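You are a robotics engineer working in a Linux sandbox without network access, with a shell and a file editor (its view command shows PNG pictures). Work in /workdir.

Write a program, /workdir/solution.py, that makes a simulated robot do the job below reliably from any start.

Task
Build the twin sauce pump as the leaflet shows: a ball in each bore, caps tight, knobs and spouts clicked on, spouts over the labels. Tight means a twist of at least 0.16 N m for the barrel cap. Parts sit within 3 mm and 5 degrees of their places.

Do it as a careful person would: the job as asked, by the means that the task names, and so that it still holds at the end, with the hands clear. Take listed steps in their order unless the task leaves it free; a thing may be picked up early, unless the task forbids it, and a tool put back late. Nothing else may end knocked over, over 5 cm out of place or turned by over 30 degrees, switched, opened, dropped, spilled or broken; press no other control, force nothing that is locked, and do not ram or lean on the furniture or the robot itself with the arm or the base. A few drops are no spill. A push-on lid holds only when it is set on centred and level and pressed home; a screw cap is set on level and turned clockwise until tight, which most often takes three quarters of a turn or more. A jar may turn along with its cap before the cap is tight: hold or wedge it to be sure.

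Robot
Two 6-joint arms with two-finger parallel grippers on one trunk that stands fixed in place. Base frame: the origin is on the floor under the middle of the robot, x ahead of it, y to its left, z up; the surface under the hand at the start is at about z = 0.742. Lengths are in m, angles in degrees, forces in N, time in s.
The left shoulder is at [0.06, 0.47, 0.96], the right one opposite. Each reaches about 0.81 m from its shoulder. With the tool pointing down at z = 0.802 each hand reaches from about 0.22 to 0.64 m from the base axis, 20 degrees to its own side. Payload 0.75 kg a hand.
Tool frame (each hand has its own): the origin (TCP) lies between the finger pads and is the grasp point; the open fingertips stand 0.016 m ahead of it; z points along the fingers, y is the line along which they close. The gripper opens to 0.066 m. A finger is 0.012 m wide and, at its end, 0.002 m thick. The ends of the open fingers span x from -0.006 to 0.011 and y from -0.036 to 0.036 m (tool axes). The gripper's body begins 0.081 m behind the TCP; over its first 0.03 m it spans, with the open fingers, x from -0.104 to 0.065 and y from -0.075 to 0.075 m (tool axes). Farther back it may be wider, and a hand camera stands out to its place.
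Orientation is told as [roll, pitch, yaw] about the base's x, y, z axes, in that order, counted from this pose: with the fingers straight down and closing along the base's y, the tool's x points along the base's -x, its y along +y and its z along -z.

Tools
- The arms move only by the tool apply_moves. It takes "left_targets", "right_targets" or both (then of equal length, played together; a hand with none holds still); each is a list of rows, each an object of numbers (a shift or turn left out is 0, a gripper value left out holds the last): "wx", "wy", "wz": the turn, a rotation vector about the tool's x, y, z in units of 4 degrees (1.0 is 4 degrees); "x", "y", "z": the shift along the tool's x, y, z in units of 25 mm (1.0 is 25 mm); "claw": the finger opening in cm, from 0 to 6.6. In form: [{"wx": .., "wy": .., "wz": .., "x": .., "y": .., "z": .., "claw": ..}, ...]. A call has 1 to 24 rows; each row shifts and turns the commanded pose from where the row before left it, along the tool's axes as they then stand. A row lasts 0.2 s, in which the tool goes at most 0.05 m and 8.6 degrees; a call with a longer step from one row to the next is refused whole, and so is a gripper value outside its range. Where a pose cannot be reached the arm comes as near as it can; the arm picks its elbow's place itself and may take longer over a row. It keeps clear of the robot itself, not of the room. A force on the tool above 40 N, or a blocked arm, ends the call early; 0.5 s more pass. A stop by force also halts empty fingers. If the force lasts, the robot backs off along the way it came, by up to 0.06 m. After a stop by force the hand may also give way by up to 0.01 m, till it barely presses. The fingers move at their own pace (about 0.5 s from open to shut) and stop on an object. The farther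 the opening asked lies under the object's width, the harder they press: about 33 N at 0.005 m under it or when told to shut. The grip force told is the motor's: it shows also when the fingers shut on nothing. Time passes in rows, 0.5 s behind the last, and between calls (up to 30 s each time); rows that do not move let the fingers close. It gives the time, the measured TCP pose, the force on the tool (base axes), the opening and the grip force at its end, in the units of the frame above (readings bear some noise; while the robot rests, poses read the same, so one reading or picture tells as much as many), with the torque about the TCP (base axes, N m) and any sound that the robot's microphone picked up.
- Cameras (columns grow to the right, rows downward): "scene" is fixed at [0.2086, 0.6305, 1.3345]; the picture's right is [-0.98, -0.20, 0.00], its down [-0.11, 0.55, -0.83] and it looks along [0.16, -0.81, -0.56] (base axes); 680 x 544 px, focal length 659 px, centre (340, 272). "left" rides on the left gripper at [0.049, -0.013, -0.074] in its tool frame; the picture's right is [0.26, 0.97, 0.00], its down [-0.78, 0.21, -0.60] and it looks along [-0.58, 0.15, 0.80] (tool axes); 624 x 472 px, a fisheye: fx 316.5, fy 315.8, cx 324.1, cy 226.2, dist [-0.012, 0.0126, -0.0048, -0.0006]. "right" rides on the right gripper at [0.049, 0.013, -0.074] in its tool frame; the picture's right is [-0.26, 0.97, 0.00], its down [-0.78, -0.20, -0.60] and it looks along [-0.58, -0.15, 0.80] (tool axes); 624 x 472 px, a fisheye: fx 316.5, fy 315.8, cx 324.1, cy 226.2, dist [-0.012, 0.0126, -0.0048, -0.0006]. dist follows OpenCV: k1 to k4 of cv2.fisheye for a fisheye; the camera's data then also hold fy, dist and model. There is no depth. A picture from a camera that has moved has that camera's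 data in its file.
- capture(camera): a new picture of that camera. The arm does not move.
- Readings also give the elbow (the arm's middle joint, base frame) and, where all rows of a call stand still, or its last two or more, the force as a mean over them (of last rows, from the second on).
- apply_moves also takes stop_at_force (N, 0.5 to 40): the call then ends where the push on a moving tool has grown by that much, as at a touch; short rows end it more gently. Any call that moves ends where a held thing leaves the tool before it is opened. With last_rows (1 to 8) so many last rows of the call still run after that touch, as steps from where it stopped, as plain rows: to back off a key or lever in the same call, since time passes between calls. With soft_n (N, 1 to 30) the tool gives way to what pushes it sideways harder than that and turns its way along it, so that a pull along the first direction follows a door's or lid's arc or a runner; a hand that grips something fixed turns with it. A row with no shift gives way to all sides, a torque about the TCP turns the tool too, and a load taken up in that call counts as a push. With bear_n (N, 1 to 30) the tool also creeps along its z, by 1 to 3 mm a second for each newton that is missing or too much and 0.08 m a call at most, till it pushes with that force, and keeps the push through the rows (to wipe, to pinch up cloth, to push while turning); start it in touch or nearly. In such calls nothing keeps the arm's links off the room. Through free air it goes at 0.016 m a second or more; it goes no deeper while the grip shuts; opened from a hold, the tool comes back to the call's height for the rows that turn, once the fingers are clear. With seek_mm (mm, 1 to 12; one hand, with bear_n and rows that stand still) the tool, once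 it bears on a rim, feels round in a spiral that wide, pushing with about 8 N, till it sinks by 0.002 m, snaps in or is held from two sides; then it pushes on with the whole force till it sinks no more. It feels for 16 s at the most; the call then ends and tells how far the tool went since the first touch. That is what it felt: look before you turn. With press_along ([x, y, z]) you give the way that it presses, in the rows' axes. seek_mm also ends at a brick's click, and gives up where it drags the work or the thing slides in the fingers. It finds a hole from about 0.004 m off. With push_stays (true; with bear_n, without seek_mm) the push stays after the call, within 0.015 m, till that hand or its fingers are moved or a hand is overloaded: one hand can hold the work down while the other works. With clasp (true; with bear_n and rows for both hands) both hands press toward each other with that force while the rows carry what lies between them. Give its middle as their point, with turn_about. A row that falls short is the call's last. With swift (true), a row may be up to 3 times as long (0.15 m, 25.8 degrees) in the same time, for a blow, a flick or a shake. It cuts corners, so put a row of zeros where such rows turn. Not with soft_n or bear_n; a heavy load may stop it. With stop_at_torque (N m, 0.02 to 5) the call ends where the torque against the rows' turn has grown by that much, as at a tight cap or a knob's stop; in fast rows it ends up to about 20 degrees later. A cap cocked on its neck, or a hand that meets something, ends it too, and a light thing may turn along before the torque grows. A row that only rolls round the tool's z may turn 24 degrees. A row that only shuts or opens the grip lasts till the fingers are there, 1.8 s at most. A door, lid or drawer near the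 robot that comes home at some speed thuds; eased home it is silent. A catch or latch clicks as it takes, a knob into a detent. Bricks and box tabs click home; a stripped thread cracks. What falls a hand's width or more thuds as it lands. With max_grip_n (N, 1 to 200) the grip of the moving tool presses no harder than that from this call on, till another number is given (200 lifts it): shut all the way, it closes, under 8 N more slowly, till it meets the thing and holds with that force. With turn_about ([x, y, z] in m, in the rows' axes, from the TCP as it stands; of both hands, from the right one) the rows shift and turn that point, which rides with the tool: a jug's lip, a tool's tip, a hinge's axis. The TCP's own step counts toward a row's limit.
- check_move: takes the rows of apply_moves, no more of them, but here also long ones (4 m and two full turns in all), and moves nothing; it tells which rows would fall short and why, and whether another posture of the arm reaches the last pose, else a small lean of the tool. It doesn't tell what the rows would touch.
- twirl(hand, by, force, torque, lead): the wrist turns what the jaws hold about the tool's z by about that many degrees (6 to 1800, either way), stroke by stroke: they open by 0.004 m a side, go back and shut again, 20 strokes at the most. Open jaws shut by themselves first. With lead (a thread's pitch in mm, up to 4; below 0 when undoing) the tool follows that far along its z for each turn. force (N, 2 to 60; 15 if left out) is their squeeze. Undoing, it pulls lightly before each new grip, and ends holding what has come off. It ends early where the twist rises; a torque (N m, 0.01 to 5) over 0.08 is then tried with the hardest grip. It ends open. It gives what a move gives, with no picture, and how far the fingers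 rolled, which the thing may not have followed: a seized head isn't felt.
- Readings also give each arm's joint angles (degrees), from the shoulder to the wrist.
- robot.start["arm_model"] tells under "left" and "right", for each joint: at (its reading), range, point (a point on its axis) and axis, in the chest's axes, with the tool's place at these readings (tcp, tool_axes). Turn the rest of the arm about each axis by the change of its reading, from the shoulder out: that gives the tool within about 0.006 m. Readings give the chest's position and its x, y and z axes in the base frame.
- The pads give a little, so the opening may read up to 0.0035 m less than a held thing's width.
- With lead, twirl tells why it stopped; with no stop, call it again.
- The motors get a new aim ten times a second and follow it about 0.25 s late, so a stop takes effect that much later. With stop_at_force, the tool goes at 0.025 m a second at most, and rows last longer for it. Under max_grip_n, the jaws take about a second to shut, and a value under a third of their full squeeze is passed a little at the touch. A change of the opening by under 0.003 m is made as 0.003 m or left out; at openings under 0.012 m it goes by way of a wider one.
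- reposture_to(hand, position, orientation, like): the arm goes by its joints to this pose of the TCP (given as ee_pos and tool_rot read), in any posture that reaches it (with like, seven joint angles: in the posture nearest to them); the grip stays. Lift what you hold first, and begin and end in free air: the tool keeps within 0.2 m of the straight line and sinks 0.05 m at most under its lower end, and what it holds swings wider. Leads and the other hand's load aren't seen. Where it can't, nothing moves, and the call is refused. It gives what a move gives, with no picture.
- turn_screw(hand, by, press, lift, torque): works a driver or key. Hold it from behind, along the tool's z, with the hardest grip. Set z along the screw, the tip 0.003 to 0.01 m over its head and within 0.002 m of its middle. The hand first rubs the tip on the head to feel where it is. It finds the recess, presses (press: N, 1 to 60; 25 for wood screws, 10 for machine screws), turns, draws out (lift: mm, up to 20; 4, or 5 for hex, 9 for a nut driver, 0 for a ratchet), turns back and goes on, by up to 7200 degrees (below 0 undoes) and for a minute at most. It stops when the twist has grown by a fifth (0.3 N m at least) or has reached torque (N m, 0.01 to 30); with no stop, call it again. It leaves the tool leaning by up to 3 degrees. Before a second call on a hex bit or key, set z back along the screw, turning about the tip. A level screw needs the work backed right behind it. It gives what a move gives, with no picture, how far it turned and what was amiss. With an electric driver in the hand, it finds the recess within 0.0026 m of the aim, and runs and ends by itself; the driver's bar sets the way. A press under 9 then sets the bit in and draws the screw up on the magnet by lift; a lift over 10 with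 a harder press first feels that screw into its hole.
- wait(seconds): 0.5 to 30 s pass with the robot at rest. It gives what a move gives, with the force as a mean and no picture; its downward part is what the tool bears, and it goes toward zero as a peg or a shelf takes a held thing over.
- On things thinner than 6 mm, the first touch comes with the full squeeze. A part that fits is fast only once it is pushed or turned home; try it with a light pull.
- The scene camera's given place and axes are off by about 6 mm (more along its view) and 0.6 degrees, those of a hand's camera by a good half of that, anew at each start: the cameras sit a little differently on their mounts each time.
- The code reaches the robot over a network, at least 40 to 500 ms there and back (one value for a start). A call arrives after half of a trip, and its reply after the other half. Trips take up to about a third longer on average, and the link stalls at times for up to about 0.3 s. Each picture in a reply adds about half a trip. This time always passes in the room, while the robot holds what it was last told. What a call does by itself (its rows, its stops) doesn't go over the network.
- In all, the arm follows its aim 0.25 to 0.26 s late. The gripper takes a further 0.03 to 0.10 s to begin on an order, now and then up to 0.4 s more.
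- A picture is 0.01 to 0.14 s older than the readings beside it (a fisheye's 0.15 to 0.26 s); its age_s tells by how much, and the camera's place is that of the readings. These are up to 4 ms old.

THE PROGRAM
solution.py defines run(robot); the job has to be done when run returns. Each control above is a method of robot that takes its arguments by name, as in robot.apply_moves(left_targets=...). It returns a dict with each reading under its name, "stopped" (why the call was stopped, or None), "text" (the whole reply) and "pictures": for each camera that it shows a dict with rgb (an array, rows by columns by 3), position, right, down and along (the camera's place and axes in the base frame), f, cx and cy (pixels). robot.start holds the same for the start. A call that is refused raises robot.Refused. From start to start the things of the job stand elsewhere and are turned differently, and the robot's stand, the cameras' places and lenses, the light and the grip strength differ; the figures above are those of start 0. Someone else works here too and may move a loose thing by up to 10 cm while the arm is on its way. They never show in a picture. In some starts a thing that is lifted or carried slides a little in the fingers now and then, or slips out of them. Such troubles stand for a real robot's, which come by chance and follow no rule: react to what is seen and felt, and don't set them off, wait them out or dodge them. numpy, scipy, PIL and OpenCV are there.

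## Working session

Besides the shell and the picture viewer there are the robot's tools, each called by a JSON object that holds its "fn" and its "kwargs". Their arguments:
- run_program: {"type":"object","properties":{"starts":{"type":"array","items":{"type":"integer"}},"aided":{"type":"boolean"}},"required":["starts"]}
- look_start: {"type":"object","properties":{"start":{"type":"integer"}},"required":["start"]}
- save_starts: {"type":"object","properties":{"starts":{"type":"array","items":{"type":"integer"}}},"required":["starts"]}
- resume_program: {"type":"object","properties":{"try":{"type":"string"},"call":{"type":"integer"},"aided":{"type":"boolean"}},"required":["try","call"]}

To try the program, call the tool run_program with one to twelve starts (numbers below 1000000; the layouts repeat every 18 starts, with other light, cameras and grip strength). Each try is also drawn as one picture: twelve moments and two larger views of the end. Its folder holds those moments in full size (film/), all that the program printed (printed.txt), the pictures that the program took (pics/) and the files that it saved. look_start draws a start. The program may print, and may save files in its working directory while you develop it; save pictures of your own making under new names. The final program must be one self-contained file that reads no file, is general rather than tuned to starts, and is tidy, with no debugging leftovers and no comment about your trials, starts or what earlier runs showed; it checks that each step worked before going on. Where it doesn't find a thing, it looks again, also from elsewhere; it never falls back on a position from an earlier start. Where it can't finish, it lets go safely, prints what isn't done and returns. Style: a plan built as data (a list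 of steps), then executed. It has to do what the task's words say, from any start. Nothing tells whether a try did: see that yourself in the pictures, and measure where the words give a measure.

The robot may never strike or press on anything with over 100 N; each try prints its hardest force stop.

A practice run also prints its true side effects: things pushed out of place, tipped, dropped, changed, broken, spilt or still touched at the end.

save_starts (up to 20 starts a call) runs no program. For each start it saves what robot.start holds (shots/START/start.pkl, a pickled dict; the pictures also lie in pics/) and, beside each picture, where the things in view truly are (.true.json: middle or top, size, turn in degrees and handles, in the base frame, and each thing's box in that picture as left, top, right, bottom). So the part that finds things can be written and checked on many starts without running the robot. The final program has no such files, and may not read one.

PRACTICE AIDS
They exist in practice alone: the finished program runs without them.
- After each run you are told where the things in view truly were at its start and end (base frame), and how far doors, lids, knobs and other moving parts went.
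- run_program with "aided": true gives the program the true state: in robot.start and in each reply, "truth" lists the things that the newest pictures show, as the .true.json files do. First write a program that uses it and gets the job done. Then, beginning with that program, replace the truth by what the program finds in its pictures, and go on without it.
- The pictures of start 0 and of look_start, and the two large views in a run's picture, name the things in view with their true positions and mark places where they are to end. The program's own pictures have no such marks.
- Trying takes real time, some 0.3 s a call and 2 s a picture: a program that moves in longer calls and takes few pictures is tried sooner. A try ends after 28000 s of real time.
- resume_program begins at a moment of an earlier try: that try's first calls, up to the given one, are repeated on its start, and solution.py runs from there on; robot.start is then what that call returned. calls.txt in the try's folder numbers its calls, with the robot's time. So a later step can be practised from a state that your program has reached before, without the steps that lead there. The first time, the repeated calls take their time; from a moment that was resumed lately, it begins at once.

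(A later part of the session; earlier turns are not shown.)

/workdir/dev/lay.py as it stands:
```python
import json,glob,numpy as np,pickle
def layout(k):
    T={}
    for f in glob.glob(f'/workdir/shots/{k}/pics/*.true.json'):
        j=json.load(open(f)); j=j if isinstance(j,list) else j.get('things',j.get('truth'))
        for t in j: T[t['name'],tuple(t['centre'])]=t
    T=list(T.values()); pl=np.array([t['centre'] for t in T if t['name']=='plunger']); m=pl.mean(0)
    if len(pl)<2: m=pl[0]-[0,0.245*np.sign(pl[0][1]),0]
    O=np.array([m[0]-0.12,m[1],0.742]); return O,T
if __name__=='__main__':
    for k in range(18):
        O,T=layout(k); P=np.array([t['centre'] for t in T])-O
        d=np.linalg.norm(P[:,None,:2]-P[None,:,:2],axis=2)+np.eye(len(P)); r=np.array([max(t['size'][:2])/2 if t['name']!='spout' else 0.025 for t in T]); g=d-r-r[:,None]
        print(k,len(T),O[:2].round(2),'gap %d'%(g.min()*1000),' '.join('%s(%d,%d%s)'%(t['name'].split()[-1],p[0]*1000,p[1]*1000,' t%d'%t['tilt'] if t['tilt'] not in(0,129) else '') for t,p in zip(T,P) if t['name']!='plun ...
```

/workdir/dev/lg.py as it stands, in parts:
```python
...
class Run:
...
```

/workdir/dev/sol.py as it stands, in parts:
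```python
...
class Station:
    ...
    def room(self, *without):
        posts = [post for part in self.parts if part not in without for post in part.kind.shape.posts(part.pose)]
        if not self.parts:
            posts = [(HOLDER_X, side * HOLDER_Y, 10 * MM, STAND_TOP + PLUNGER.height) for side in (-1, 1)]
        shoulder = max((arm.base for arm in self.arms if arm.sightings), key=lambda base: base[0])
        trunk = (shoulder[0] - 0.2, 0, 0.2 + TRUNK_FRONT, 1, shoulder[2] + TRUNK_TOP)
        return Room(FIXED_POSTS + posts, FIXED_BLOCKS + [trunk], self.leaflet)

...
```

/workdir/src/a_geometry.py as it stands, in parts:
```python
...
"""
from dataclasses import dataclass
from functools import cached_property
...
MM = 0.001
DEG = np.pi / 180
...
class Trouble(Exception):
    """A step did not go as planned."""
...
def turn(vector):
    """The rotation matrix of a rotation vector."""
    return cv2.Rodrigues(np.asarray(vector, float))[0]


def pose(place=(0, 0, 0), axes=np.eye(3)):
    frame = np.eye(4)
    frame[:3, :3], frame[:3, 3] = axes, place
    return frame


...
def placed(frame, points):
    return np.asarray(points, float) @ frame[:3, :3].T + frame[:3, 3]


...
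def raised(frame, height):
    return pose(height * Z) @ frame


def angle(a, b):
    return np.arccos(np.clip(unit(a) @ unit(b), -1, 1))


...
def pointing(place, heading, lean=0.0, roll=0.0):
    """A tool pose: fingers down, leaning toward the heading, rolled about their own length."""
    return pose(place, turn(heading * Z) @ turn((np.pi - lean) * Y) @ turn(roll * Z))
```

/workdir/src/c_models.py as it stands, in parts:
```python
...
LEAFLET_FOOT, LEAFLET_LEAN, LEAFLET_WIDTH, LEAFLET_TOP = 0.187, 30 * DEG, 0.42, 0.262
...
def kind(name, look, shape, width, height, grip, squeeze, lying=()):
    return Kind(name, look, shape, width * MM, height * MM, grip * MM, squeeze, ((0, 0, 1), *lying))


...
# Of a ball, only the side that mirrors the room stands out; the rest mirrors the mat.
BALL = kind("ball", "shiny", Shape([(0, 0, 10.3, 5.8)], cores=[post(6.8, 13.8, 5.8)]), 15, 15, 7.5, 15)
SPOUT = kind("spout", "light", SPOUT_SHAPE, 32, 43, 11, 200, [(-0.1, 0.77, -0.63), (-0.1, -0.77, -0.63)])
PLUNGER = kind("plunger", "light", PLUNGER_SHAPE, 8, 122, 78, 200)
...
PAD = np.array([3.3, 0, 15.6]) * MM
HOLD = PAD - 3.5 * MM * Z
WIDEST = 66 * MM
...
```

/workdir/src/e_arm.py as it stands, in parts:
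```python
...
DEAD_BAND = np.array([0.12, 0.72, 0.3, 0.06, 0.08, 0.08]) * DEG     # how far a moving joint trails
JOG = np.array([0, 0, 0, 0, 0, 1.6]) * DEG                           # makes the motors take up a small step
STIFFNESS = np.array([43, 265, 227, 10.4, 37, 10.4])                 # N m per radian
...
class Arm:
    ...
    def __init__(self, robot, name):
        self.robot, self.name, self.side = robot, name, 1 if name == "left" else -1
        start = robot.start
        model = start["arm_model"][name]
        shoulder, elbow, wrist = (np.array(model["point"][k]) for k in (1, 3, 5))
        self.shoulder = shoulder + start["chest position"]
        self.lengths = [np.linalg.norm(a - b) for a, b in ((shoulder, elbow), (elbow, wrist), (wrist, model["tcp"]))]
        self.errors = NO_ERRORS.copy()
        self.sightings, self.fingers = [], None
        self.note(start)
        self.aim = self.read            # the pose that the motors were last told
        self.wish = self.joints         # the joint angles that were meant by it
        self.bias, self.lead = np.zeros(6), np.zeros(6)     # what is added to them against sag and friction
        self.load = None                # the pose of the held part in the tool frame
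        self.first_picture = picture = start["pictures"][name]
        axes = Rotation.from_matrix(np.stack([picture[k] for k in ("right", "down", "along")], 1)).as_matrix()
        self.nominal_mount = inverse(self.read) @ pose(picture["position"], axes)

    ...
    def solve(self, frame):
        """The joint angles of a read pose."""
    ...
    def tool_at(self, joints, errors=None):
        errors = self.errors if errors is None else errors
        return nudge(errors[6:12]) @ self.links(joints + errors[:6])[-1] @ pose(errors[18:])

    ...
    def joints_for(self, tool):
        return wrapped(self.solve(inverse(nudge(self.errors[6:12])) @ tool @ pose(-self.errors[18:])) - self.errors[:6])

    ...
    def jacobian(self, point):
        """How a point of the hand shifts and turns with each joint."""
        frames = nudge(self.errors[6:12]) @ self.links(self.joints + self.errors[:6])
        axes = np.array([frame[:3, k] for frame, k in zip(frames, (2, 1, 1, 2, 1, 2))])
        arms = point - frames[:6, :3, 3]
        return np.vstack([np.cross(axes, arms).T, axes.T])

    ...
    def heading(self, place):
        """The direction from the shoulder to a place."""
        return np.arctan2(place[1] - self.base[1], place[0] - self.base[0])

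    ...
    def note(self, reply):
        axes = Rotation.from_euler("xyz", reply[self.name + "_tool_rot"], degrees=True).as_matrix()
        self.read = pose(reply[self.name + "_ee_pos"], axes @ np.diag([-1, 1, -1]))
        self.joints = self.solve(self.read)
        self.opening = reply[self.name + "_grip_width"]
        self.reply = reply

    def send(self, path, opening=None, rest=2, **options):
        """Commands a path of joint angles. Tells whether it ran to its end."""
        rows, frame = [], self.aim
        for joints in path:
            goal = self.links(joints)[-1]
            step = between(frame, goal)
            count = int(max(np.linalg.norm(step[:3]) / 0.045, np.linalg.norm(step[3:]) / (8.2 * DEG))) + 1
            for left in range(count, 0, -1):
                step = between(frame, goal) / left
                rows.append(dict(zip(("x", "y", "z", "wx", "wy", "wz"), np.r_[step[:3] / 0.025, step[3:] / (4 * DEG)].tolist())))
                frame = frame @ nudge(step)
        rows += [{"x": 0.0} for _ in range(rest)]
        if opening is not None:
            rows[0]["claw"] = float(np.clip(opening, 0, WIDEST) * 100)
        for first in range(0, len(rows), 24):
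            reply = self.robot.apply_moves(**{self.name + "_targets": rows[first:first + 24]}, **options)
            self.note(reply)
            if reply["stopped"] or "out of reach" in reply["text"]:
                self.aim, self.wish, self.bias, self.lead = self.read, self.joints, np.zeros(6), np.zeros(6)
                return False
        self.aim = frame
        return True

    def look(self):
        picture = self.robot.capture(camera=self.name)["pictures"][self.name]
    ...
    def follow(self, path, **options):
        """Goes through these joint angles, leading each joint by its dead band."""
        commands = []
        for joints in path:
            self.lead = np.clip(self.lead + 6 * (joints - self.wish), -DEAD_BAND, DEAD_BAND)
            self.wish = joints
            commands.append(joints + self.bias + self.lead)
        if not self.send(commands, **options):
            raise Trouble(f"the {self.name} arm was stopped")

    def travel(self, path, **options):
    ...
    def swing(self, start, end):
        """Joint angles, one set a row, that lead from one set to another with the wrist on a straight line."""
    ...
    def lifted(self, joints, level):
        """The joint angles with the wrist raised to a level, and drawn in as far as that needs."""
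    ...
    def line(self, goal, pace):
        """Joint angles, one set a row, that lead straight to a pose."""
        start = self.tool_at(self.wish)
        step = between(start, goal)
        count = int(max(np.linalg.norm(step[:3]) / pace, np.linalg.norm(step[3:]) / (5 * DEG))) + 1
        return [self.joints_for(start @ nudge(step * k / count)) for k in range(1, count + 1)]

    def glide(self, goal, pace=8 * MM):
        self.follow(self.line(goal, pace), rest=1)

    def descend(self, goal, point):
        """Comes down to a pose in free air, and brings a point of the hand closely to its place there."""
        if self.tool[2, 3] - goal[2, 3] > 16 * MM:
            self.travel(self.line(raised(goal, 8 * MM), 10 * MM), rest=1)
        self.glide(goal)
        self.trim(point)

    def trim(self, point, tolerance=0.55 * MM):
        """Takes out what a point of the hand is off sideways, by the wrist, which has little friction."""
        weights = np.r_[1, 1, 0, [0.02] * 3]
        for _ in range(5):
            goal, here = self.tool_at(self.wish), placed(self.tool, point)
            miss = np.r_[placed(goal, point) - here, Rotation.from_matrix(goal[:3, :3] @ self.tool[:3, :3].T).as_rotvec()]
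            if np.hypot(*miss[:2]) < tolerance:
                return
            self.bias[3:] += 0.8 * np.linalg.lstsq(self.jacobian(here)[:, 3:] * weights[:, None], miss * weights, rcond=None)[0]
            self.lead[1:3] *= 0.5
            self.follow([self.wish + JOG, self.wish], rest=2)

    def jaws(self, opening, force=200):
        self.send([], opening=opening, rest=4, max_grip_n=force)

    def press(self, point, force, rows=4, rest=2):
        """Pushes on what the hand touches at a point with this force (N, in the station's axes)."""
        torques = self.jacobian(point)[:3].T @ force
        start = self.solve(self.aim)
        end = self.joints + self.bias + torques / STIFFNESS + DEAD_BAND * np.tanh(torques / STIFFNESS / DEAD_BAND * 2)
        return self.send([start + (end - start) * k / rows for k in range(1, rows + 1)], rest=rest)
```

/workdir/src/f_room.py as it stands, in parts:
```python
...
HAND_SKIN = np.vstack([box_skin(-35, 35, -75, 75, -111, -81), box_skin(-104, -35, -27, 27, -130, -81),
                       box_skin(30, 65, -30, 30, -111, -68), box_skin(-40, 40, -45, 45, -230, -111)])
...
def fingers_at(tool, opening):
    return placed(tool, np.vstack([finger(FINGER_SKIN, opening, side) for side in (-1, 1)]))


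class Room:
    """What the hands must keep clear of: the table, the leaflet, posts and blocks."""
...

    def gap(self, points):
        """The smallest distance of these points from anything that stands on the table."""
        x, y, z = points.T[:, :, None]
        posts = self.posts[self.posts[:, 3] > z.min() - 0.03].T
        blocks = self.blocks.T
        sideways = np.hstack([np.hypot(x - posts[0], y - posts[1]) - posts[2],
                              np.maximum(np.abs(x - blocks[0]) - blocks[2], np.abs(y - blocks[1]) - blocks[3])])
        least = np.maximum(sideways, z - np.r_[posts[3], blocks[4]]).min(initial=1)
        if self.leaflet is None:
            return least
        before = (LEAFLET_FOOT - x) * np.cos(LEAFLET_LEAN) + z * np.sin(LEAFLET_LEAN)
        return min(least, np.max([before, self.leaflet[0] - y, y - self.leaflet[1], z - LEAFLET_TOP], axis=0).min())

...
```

View /workdir/tmp/a.png

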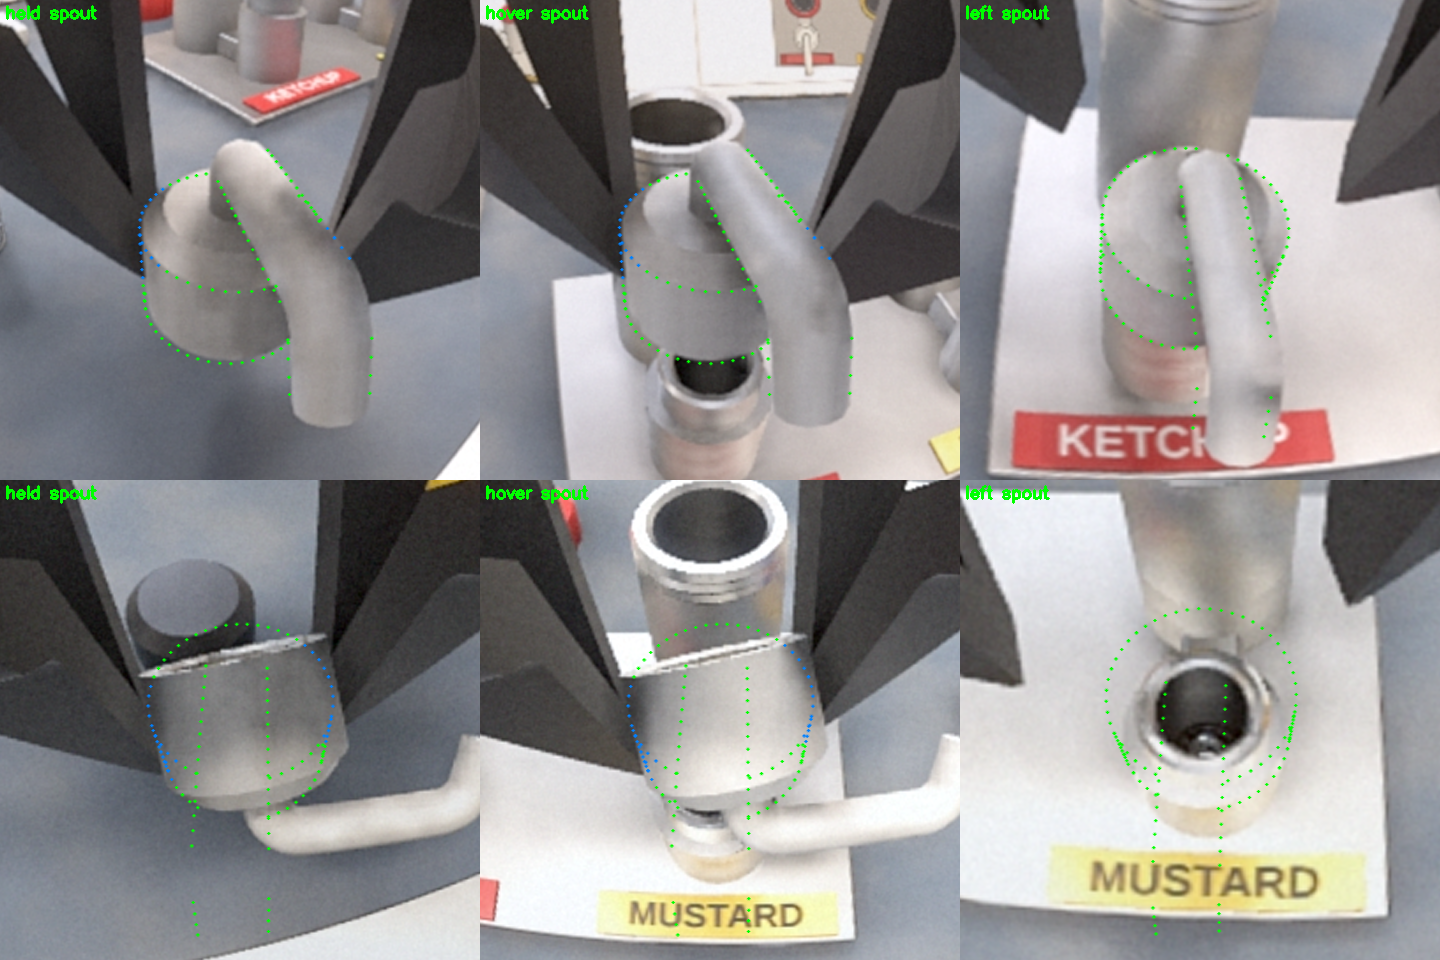

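```bash
cd /workdir; cp -r src tmp/src_ctx4; python3 - <<'E'
import re
p='src/e_arm.py'; s=open(p).read()
s=s.replace("""        self.bias, self.lead = np.zeros(6), np.zeros(6)     # what is added to them against sag and friction
        self.load = None                # the pose of the held part in the tool frame
""","""        self.bias, self.lead, self.push = np.zeros((3, 6))      # added to them against sag and friction, and to press
        self.load = None                # the pose of the held part in the tool frame
        self.snapped = False
""")
s=s.replace("""            self.note(reply)
            if reply["stopped"] or "out of reach" in reply["text"]:
                self.aim, self.wish, self.bias, self.lead = self.read, self.joints, np.zeros(6), np.zeros(6)
                return False
        self.aim = frame
        return True
""","""            self.note(reply)
            self.snapped |= "snap" in str(reply.get("heard"))
            if reply["stopped"] or "out of reach" in reply["text"]:
                self.aim, self.wish = self.read, self.joints
                self.bias, self.lead, self.push = np.zeros((3, 6))
                raise Trouble(f"the {self.name} arm was stopped: {reply['stopped'] or 'out of reach'}")
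        self.aim = frame
""")
s=s.replace('"""Commands a path of joint angles. Tells whether it ran to its end."""','"""Commands a path of joint angles."""')
s=s.replace("""            commands.append(joints + self.bias + self.lead)
        if not self.send(commands, **options):
            raise Trouble(f"the {self.name} arm was stopped")
""","""            commands.append(joints + self.bias + self.lead + self.push)
        self.send(commands, **options)
""")
a=s.index("    def glide("); 
s=s[:a]+'''    def glide(self, goal, pace=8 * MM):
        self.follow(self.line(goal, pace), rest=1)

    def height(self, point):
        return placed(self.tool, point)[2]

    def rise(self, point, level):
        """Lifts a point of the hand straight up to a level, or as far as the arm reaches."""
        for _ in range(2):
            start, missing = self.tool_at(self.wish), level - self.height(point)
            lifts = [lift for lift in np.arange(missing, 4 * MM, -5 * MM) if self.slack(raised(start, lift)) > -5 * DEG]
            if lifts:
                self.glide(raised(start, lifts[0]))

    def lower(self, goal, point, pace=5 * MM, patience=7 * MM):
        """Goes down over a pose till a point of the hand truly is at its height there.

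        Tells whether it got there. It gives up where the hand falls behind by more than its patience.
        """
        level = placed(goal, point)[2]
        above, owed = placed(self.tool_at(self.wish), point)[2] - level, 0
        while self.height(point) > level + 0.8 * MM:
            before = self.height(point)
            step = min(pace, before - level + 0.3 * MM, (before - level) / 2 + 2 * MM)
            above -= step
            self.glide(raised(goal, above))
            owed = max(0, owed + step - 2 * (before - self.height(point)))
            if owed > patience:
                self.glide(raised(goal, above + owed))
                return False
        return True

    def approach(self, goal, point, tolerance=0.55 * MM):
        """Comes down to a pose through free air, and brings a point of the hand closely to its place there."""
        self.glide(raised(goal, placed(self.tool_at(self.wish), point)[2] - placed(goal, point)[2]))
        if not self.lower(goal, point, 15 * MM, 16 * MM):
            raise Trouble(f"something is in the {self.name} hand's way")
        self.trim(point, tolerance)

    def trim(self, point, tolerance):
        """Takes out what a point of the hand is off sideways, by the wrist, which has little friction."""
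        weights = np.r_[1, 1, 0, [0.02] * 3]
        for _ in range(5):
            goal, here = self.tool_at(self.wish), placed(self.tool, point)
            miss = np.r_[placed(goal, point) - here, Rotation.from_matrix(goal[:3, :3] @ self.tool[:3, :3].T).as_rotvec()]
            if np.hypot(*miss[:2]) < tolerance:
                return
            self.bias[3:] += 0.8 * np.linalg.lstsq(self.jacobian(here)[:, 3:] * weights[:, None], miss * weights, rcond=None)[0]
            self.lead[1:3] *= 0.5
            self.follow([self.wish + JOG, self.wish], rest=2)

    def bear(self, point, force):
        """From now on, presses a point of the hand down on what it rests on with this force (N)."""
        meant = self.tool_at(self.wish)
        self.wish = self.joints_for(raised(meant, self.height(point) - placed(meant, point)[2]))
        self.push = self.jacobian(placed(self.tool, point))[:3].T @ (-force * Z) / STIFFNESS
        self.lead = DEAD_BAND * np.tanh(2 * self.push / DEAD_BAND)
        start, end = self.solve(self.aim), self.wish + self.bias + self.lead + self.push
        self.send([start + share * (end - start) for share in (1 / 3, 2 / 3, 1)])

    def twist(self):
        """How far the hand lags behind a clockwise turn about the vertical."""
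        return Rotation.from_matrix(self.tool[:3, :3] @ self.tool_at(self.wish)[:3, :3].T).as_rotvec()[2]

    def jaws(self, opening, force=200):
        self.send([], opening=opening, rest=4, max_grip_n=force)
'''
open(p,'w').write(s)

p='src/f_room.py'; s=open(p).read()
a=s.index("    def gap(self"); 
s=s[:a]+'''    def gaps(self, points):
        """For each point, about its distance from the nearest thing that stands on the table."""
        x, y, z = points.T[:, :, None]
        posts = self.posts[self.posts[:, 3] > z.min() - 0.04].T
        blocks = self.blocks.T
        sideways = np.hstack([np.hypot(x - posts[0], y - posts[1]) - posts[2],
                              np.maximum(np.abs(x - blocks[0]) - blocks[2], np.abs(y - blocks[1]) - blocks[3])])
        gaps = np.maximum(sideways, z - np.r_[posts[3], blocks[4]]).min(1, initial=1)
        if self.leaflet is None:
            return gaps
        before = (LEAFLET_FOOT - x) * np.cos(LEAFLET_LEAN) + z * np.sin(LEAFLET_LEAN)
        return np.minimum(gaps, np.max([before, self.leaflet[0] - y, y - self.leaflet[1], z - LEAFLET_TOP], axis=0)[:, 0])

    def clearance(self, tool, opening):
        """The room left round the hand; its body counts as a little larger than it is."""
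        body = placed(tool, HAND_SKIN)
        return min(min(self.gaps(body).min(), body[:, 2].min()) - 4 * MM, self.gaps(fingers_at(tool, opening)).min())

    def route(self, arm, goal, load=None):
        """A path of joint angles to the goal; the load is given as points in the tool frame."""
        def room_at(tool):
            carried = placed(tool, PAD[None] if load is None else load)
            return min(self.clearance(tool, arm.opening), self.gaps(carried).min(), carried[:, 2].min() - 22 * MM)

        def wanted(tool):
            return min(26 * MM, *(room - 3 * MM + 0.25 * np.linalg.norm(tool[:3, 3] - place) for room, place in ends))

        start, end = arm.wish, arm.joints_for(goal)
        ends = [(room_at(tool), tool[:3, 3]) for tool in (arm.tool_at(start), goal)]
        best = (-np.inf, None)
        for level in (0, *np.arange(0.28, 0.56, 0.03)):
            stops = [start, arm.lifted(start, level), arm.lifted(end, level), end] if level else [start, end]
            path = [joints for a, b in zip(stops, stops[1:]) if np.abs(a - b).max() > 1e-3 for joints in arm.swing(a, b)]
            tools = [arm.tool_at(joints) for joints in path + [(a + b) / 2 for a, b in zip([start] + path, path)]]
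            spare = min((room_at(tool) - wanted(tool) for tool in tools), default=0)
            if spare >= 0:
                return path or [end]
            best = max(best, (spare, path), key=lambda pair: pair[0])
        if best[0] < -15 * MM:
            raise Trouble(f"the {arm.name} arm has no free way")
        return best[1]

'''
open(p,'w').write(s)

p='src/c_models.py'; s=open(p).read()
s=s.replace('SPOUT_SHAPE, 32, 43, 11, 200','SPOUT_SHAPE, 32, 43, 13, 200').replace("5.8)]), 15, 15, 7.5, 15)","5.8)]), 14, 14, 7.5, 15)")
open(p,'w').write(s)
E
cat > src/g_grips.py <<'E'

# ---------------------------------------------------------------------------------------------
# Choosing how to hold a part and where to put it down on the way
# ---------------------------------------------------------------------------------------------

HEADINGS = np.arange(0, 360, 15) * DEG
SUMS = np.add.outer(range(len(HEADINGS)), range(len(HEADINGS))) % len(HEADINGS)
LEANS = np.array([0, 10, -10, 18, -18, 26, -26, 33, -33, 40, -40, 46, 52]) * DEG
OVER = 36 * MM              # the pads look at a part from this far above its top
RELAY_COST = 4              # what it counts to put a part down and take it anew
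TIPPING_TILT = 54 * DEG     # from here a loosely held part can be rolled onto its foot


@dataclass(eq=False)
class Part:
    kind: Kind
    pose: np.ndarray
    built: bool = False

    @property
    def place(self):
        return placed(self.pose, self.kind.grip * Z)

    @property
    def tilt(self):
        return angle(self.pose[:3, 2], Z)

    @property
    def lying(self):
        return self.tilt > 25 * DEG

    @property
    def top(self):
        return placed(self.pose, self.kind.shape.skin)[:, 2].max()


@dataclass
class Move:
    """A way for an arm to take a part and to bring it to a pose."""
    cost: float
    arm: Arm = None
    taking: np.ndarray = None       # the tool's poses
    setting: np.ndarray = None


def cheapest(moves):
    return min(moves, key=lambda move: move.cost, default=Move(np.inf))


def gape(kind, beside=6 * MM):
    return min(kind.width + 2 * beside, WIDEST)


def strain(lean):
    return (lean / (24 * DEG)) ** 2


def effort(arm, room, kind, tool, rise):
    """How awkward it is to hold a part at a tool pose and to rise from there; inf if it is impossible."""
    joints = arm.joints_for(tool)
    slack = min(arm.slack(tool), arm.slack(raised(tool, rise)))
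    if slack < 0 or fingers_at(tool, kind.width)[:, 2].min() < 0.8 * MM:
        return np.inf
    clearance = min(room.clearance(tool, gape(kind)), room.clearance(raised(tool, rise), gape(kind, 15 * MM)) - 4 * MM)
    if clearance < 1 * MM:
        return np.inf
    shortfalls = (12 - clearance / MM) / 6, (12 - slack / DEG) / 12, (52 - joints[2] / DEG) / 16
    return np.square(np.maximum(shortfalls, 0)).sum() + np.abs(joints[[3, 5]]) @ [0.3, 0.1]


class Site:
    """A place to take a part from or to bring it to. Its frame lies where the pads hold the part."""

    def __init__(self, room, kind, frame, rise, part=None):
        self.room, self.kind, self.frame, self.rise, self.part = room, kind, frame, rise, part
        self.known = {}

    @classmethod
    def of(cls, room, part, rise=0):
        axis = part.pose[:3, 2]
        axes = turn(np.arctan2(-axis[1], -axis[0]) * Z) if part.lying else part.pose[:3, :3]
        return cls(room, part.kind, pose(part.place, axes), max(rise, part.top + OVER - part.place[2]), part)

    def tool(self, index, lean):
        return self.frame @ pointing(np.zeros(3), HEADINGS[index % len(HEADINGS)], lean) @ pose(-HOLD)

    def suits(self, index, lean):
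        """Whether the jaws meet the part on its round sides, and nowhere else."""
        if self.part is None or (self.kind is not SPOUT and not self.part.lying):
            return True
        if self.part.lying and index % (len(HEADINGS) // 2):
            return False
        own = Room(self.kind.shape.posts(self.part.pose))
        return own.clearance(self.tool(index, lean), self.kind.width + 9 * MM) > 2.5 * MM

    def efforts(self, arm, lean):
        """The effort of a grip with this lean, for each heading."""
        if (arm, lean) not in self.known:
            efforts = [effort(arm, self.room, self.kind, self.tool(k, lean), self.rise) for k in range(len(HEADINGS))]
            self.known[arm, lean] = np.array([np.inf if cost == np.inf or not self.suits(k, lean) else cost
                                              for k, cost in enumerate(efforts)])
        return self.known[arm, lean]

    def ease(self, arms):
        """The effort of the easiest grip."""
        least = np.inf
        for lean in LEANS:
            if strain(lean) < least:
                least = min(least, strain(lean) + min(self.efforts(arm, lean).min() for arm in arms))
        return least


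def carries(arms, start, end, turns=range(len(HEADINGS)), bound=np.inf):
    """The easiest way from one site to another for each turn about the vertical, as far as it matters."""
    moves = [Move(np.inf)] * len(HEADINGS)
    for lean in LEANS:
        for arm in arms:
            limit = min(bound, RELAY_COST / 4 + min(moves[k].cost for k in turns)) - strain(lean)
            if limit <= 0 or start.efforts(arm, lean).min() >= limit:
                continue
            costs = strain(lean) + start.efforts(arm, lean)[:, None] + end.efforts(arm, lean)[SUMS]
            for k in turns:
                first = costs[:, k].argmin()
                if costs[first, k] < moves[k].cost:
                    moves[k] = Move(costs[first, k], arm, start.tool(first, lean), end.tool(first + k, lean))
    return moves


def direct(arms, start, end):
    return cheapest(carries(arms, start, end, [0]) if start.kind is SPOUT else carries(arms, start, end))


def relay(arms, start, spots, onward):
    """The first leg of the easiest way by one of the spots; onward gives a spot's cost for each turn."""
    best = Move(np.inf)
    for spot in spots:
        moves = carries(arms, start, spot, bound=best.cost - RELAY_COST)
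        if cheapest(moves).cost < np.inf:
            best = cheapest([best] + [replace(move, cost=move.cost + RELAY_COST + rest) for move, rest in zip(moves, onward(spot))])
    return best


def onward_to(arms, end):
    def costs(spot):
        moves = carries(arms, spot, end)
        return [moves[-k].cost if end.kind is SPOUT else cheapest(moves).cost for k in range(len(HEADINGS))]
    return costs


def righting(arms, start, spots):
    """The easiest way to take a lying part and to put it down tipped up far enough."""
    tilt = start.part.tilt
    change, best = min(tilt, max(tilt - TIPPING_TILT, 60 * DEG)), Move(np.inf)
    for first, sign in ((0, 1), (len(HEADINGS) // 2, -1)):
        for lean in LEANS[np.abs(LEANS - sign * change / 2) < 16 * DEG]:
            other = lean - sign * change
            for arm in arms:
                taking = start.efforts(arm, lean)[first] + ((lean + other) / (20 * DEG)) ** 2
                for spot in spots:
                    if taking < best.cost:
                        costs = taking + spot.efforts(arm, other)
                        best = cheapest([best, Move(costs.min(), arm, start.tool(first, lean), spot.tool(costs.argmin(), other))])
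    return best


def onward_to_righting(arms):
    return lambda spot: np.min([spot.efforts(arm, 40 * DEG) for arm in arms], axis=0) + 1


def longest_stroke(arms, site):
    """The arm, the lean and the headings (as indices, clockwise) with which a cap is best turned."""
    best = (np.inf, None, 0, [])
    for lean in LEANS:
        for arm in arms:
            if strain(lean) >= best[0]:
                continue
            efforts = site.efforts(arm, lean)
            joints = [arm.joints_for(site.tool(k, lean)) for k in range(len(HEADINGS))]
            for first in np.flatnonzero(efforts < np.inf):
                stroke = [first]
                while len(stroke) < 22:
                    here, following = stroke[-1], (stroke[-1] - 1) % len(HEADINGS)
                    if efforts[following] == np.inf or np.abs(joints[following] - joints[here]).max() > 40 * DEG:
                        break
                    stroke.append(following)
                    cost = strain(lean) + efforts[stroke].max() + 16 / (len(stroke) - 1)
                    if cost < best[0]:
                        best = (cost, arm, lean, list(stroke))
    return best[1:]

E
sed -i 's/^from dataclasses import dataclass$/from dataclasses import dataclass, replace/' src/a_geometry.py; grep -n '"heard"\|heard' -r runs/026_start0/calls.txt | head -3; cd dev; python3 - <<'E'
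from lg import *
R=Run('026')
for n,kw,d in R.calls:
    if d.get('heard'): print({k:v for k,v in d.items() if k in('heard','stopped')}, list(d))
print(R.calls[0][2].get('heard','nokey'))
E
```

```text
{'stopped': None, 'heard': 'snap'} ['stopped', 'text', 'time_s', 'left_ee_pos', 'left_tool_rot', 'left_ft_force', 'left_mean force', 'left_wrist_torque', 'left_grip_width', 'left_grasp_force', 'left_joint angles', 'left_elbow', 'right_ee_pos', 'right_tool_rot', 'right_ft_force', 'right_mean force', 'right_wrist_torque', 'right_grip_width', 'right_grasp_force', 'right_joint angles', 'right_elbow', "right joints allow a turn about the tool's z of", 'chest position', 'chest axes', 'heard', 'truth']
nokey
```

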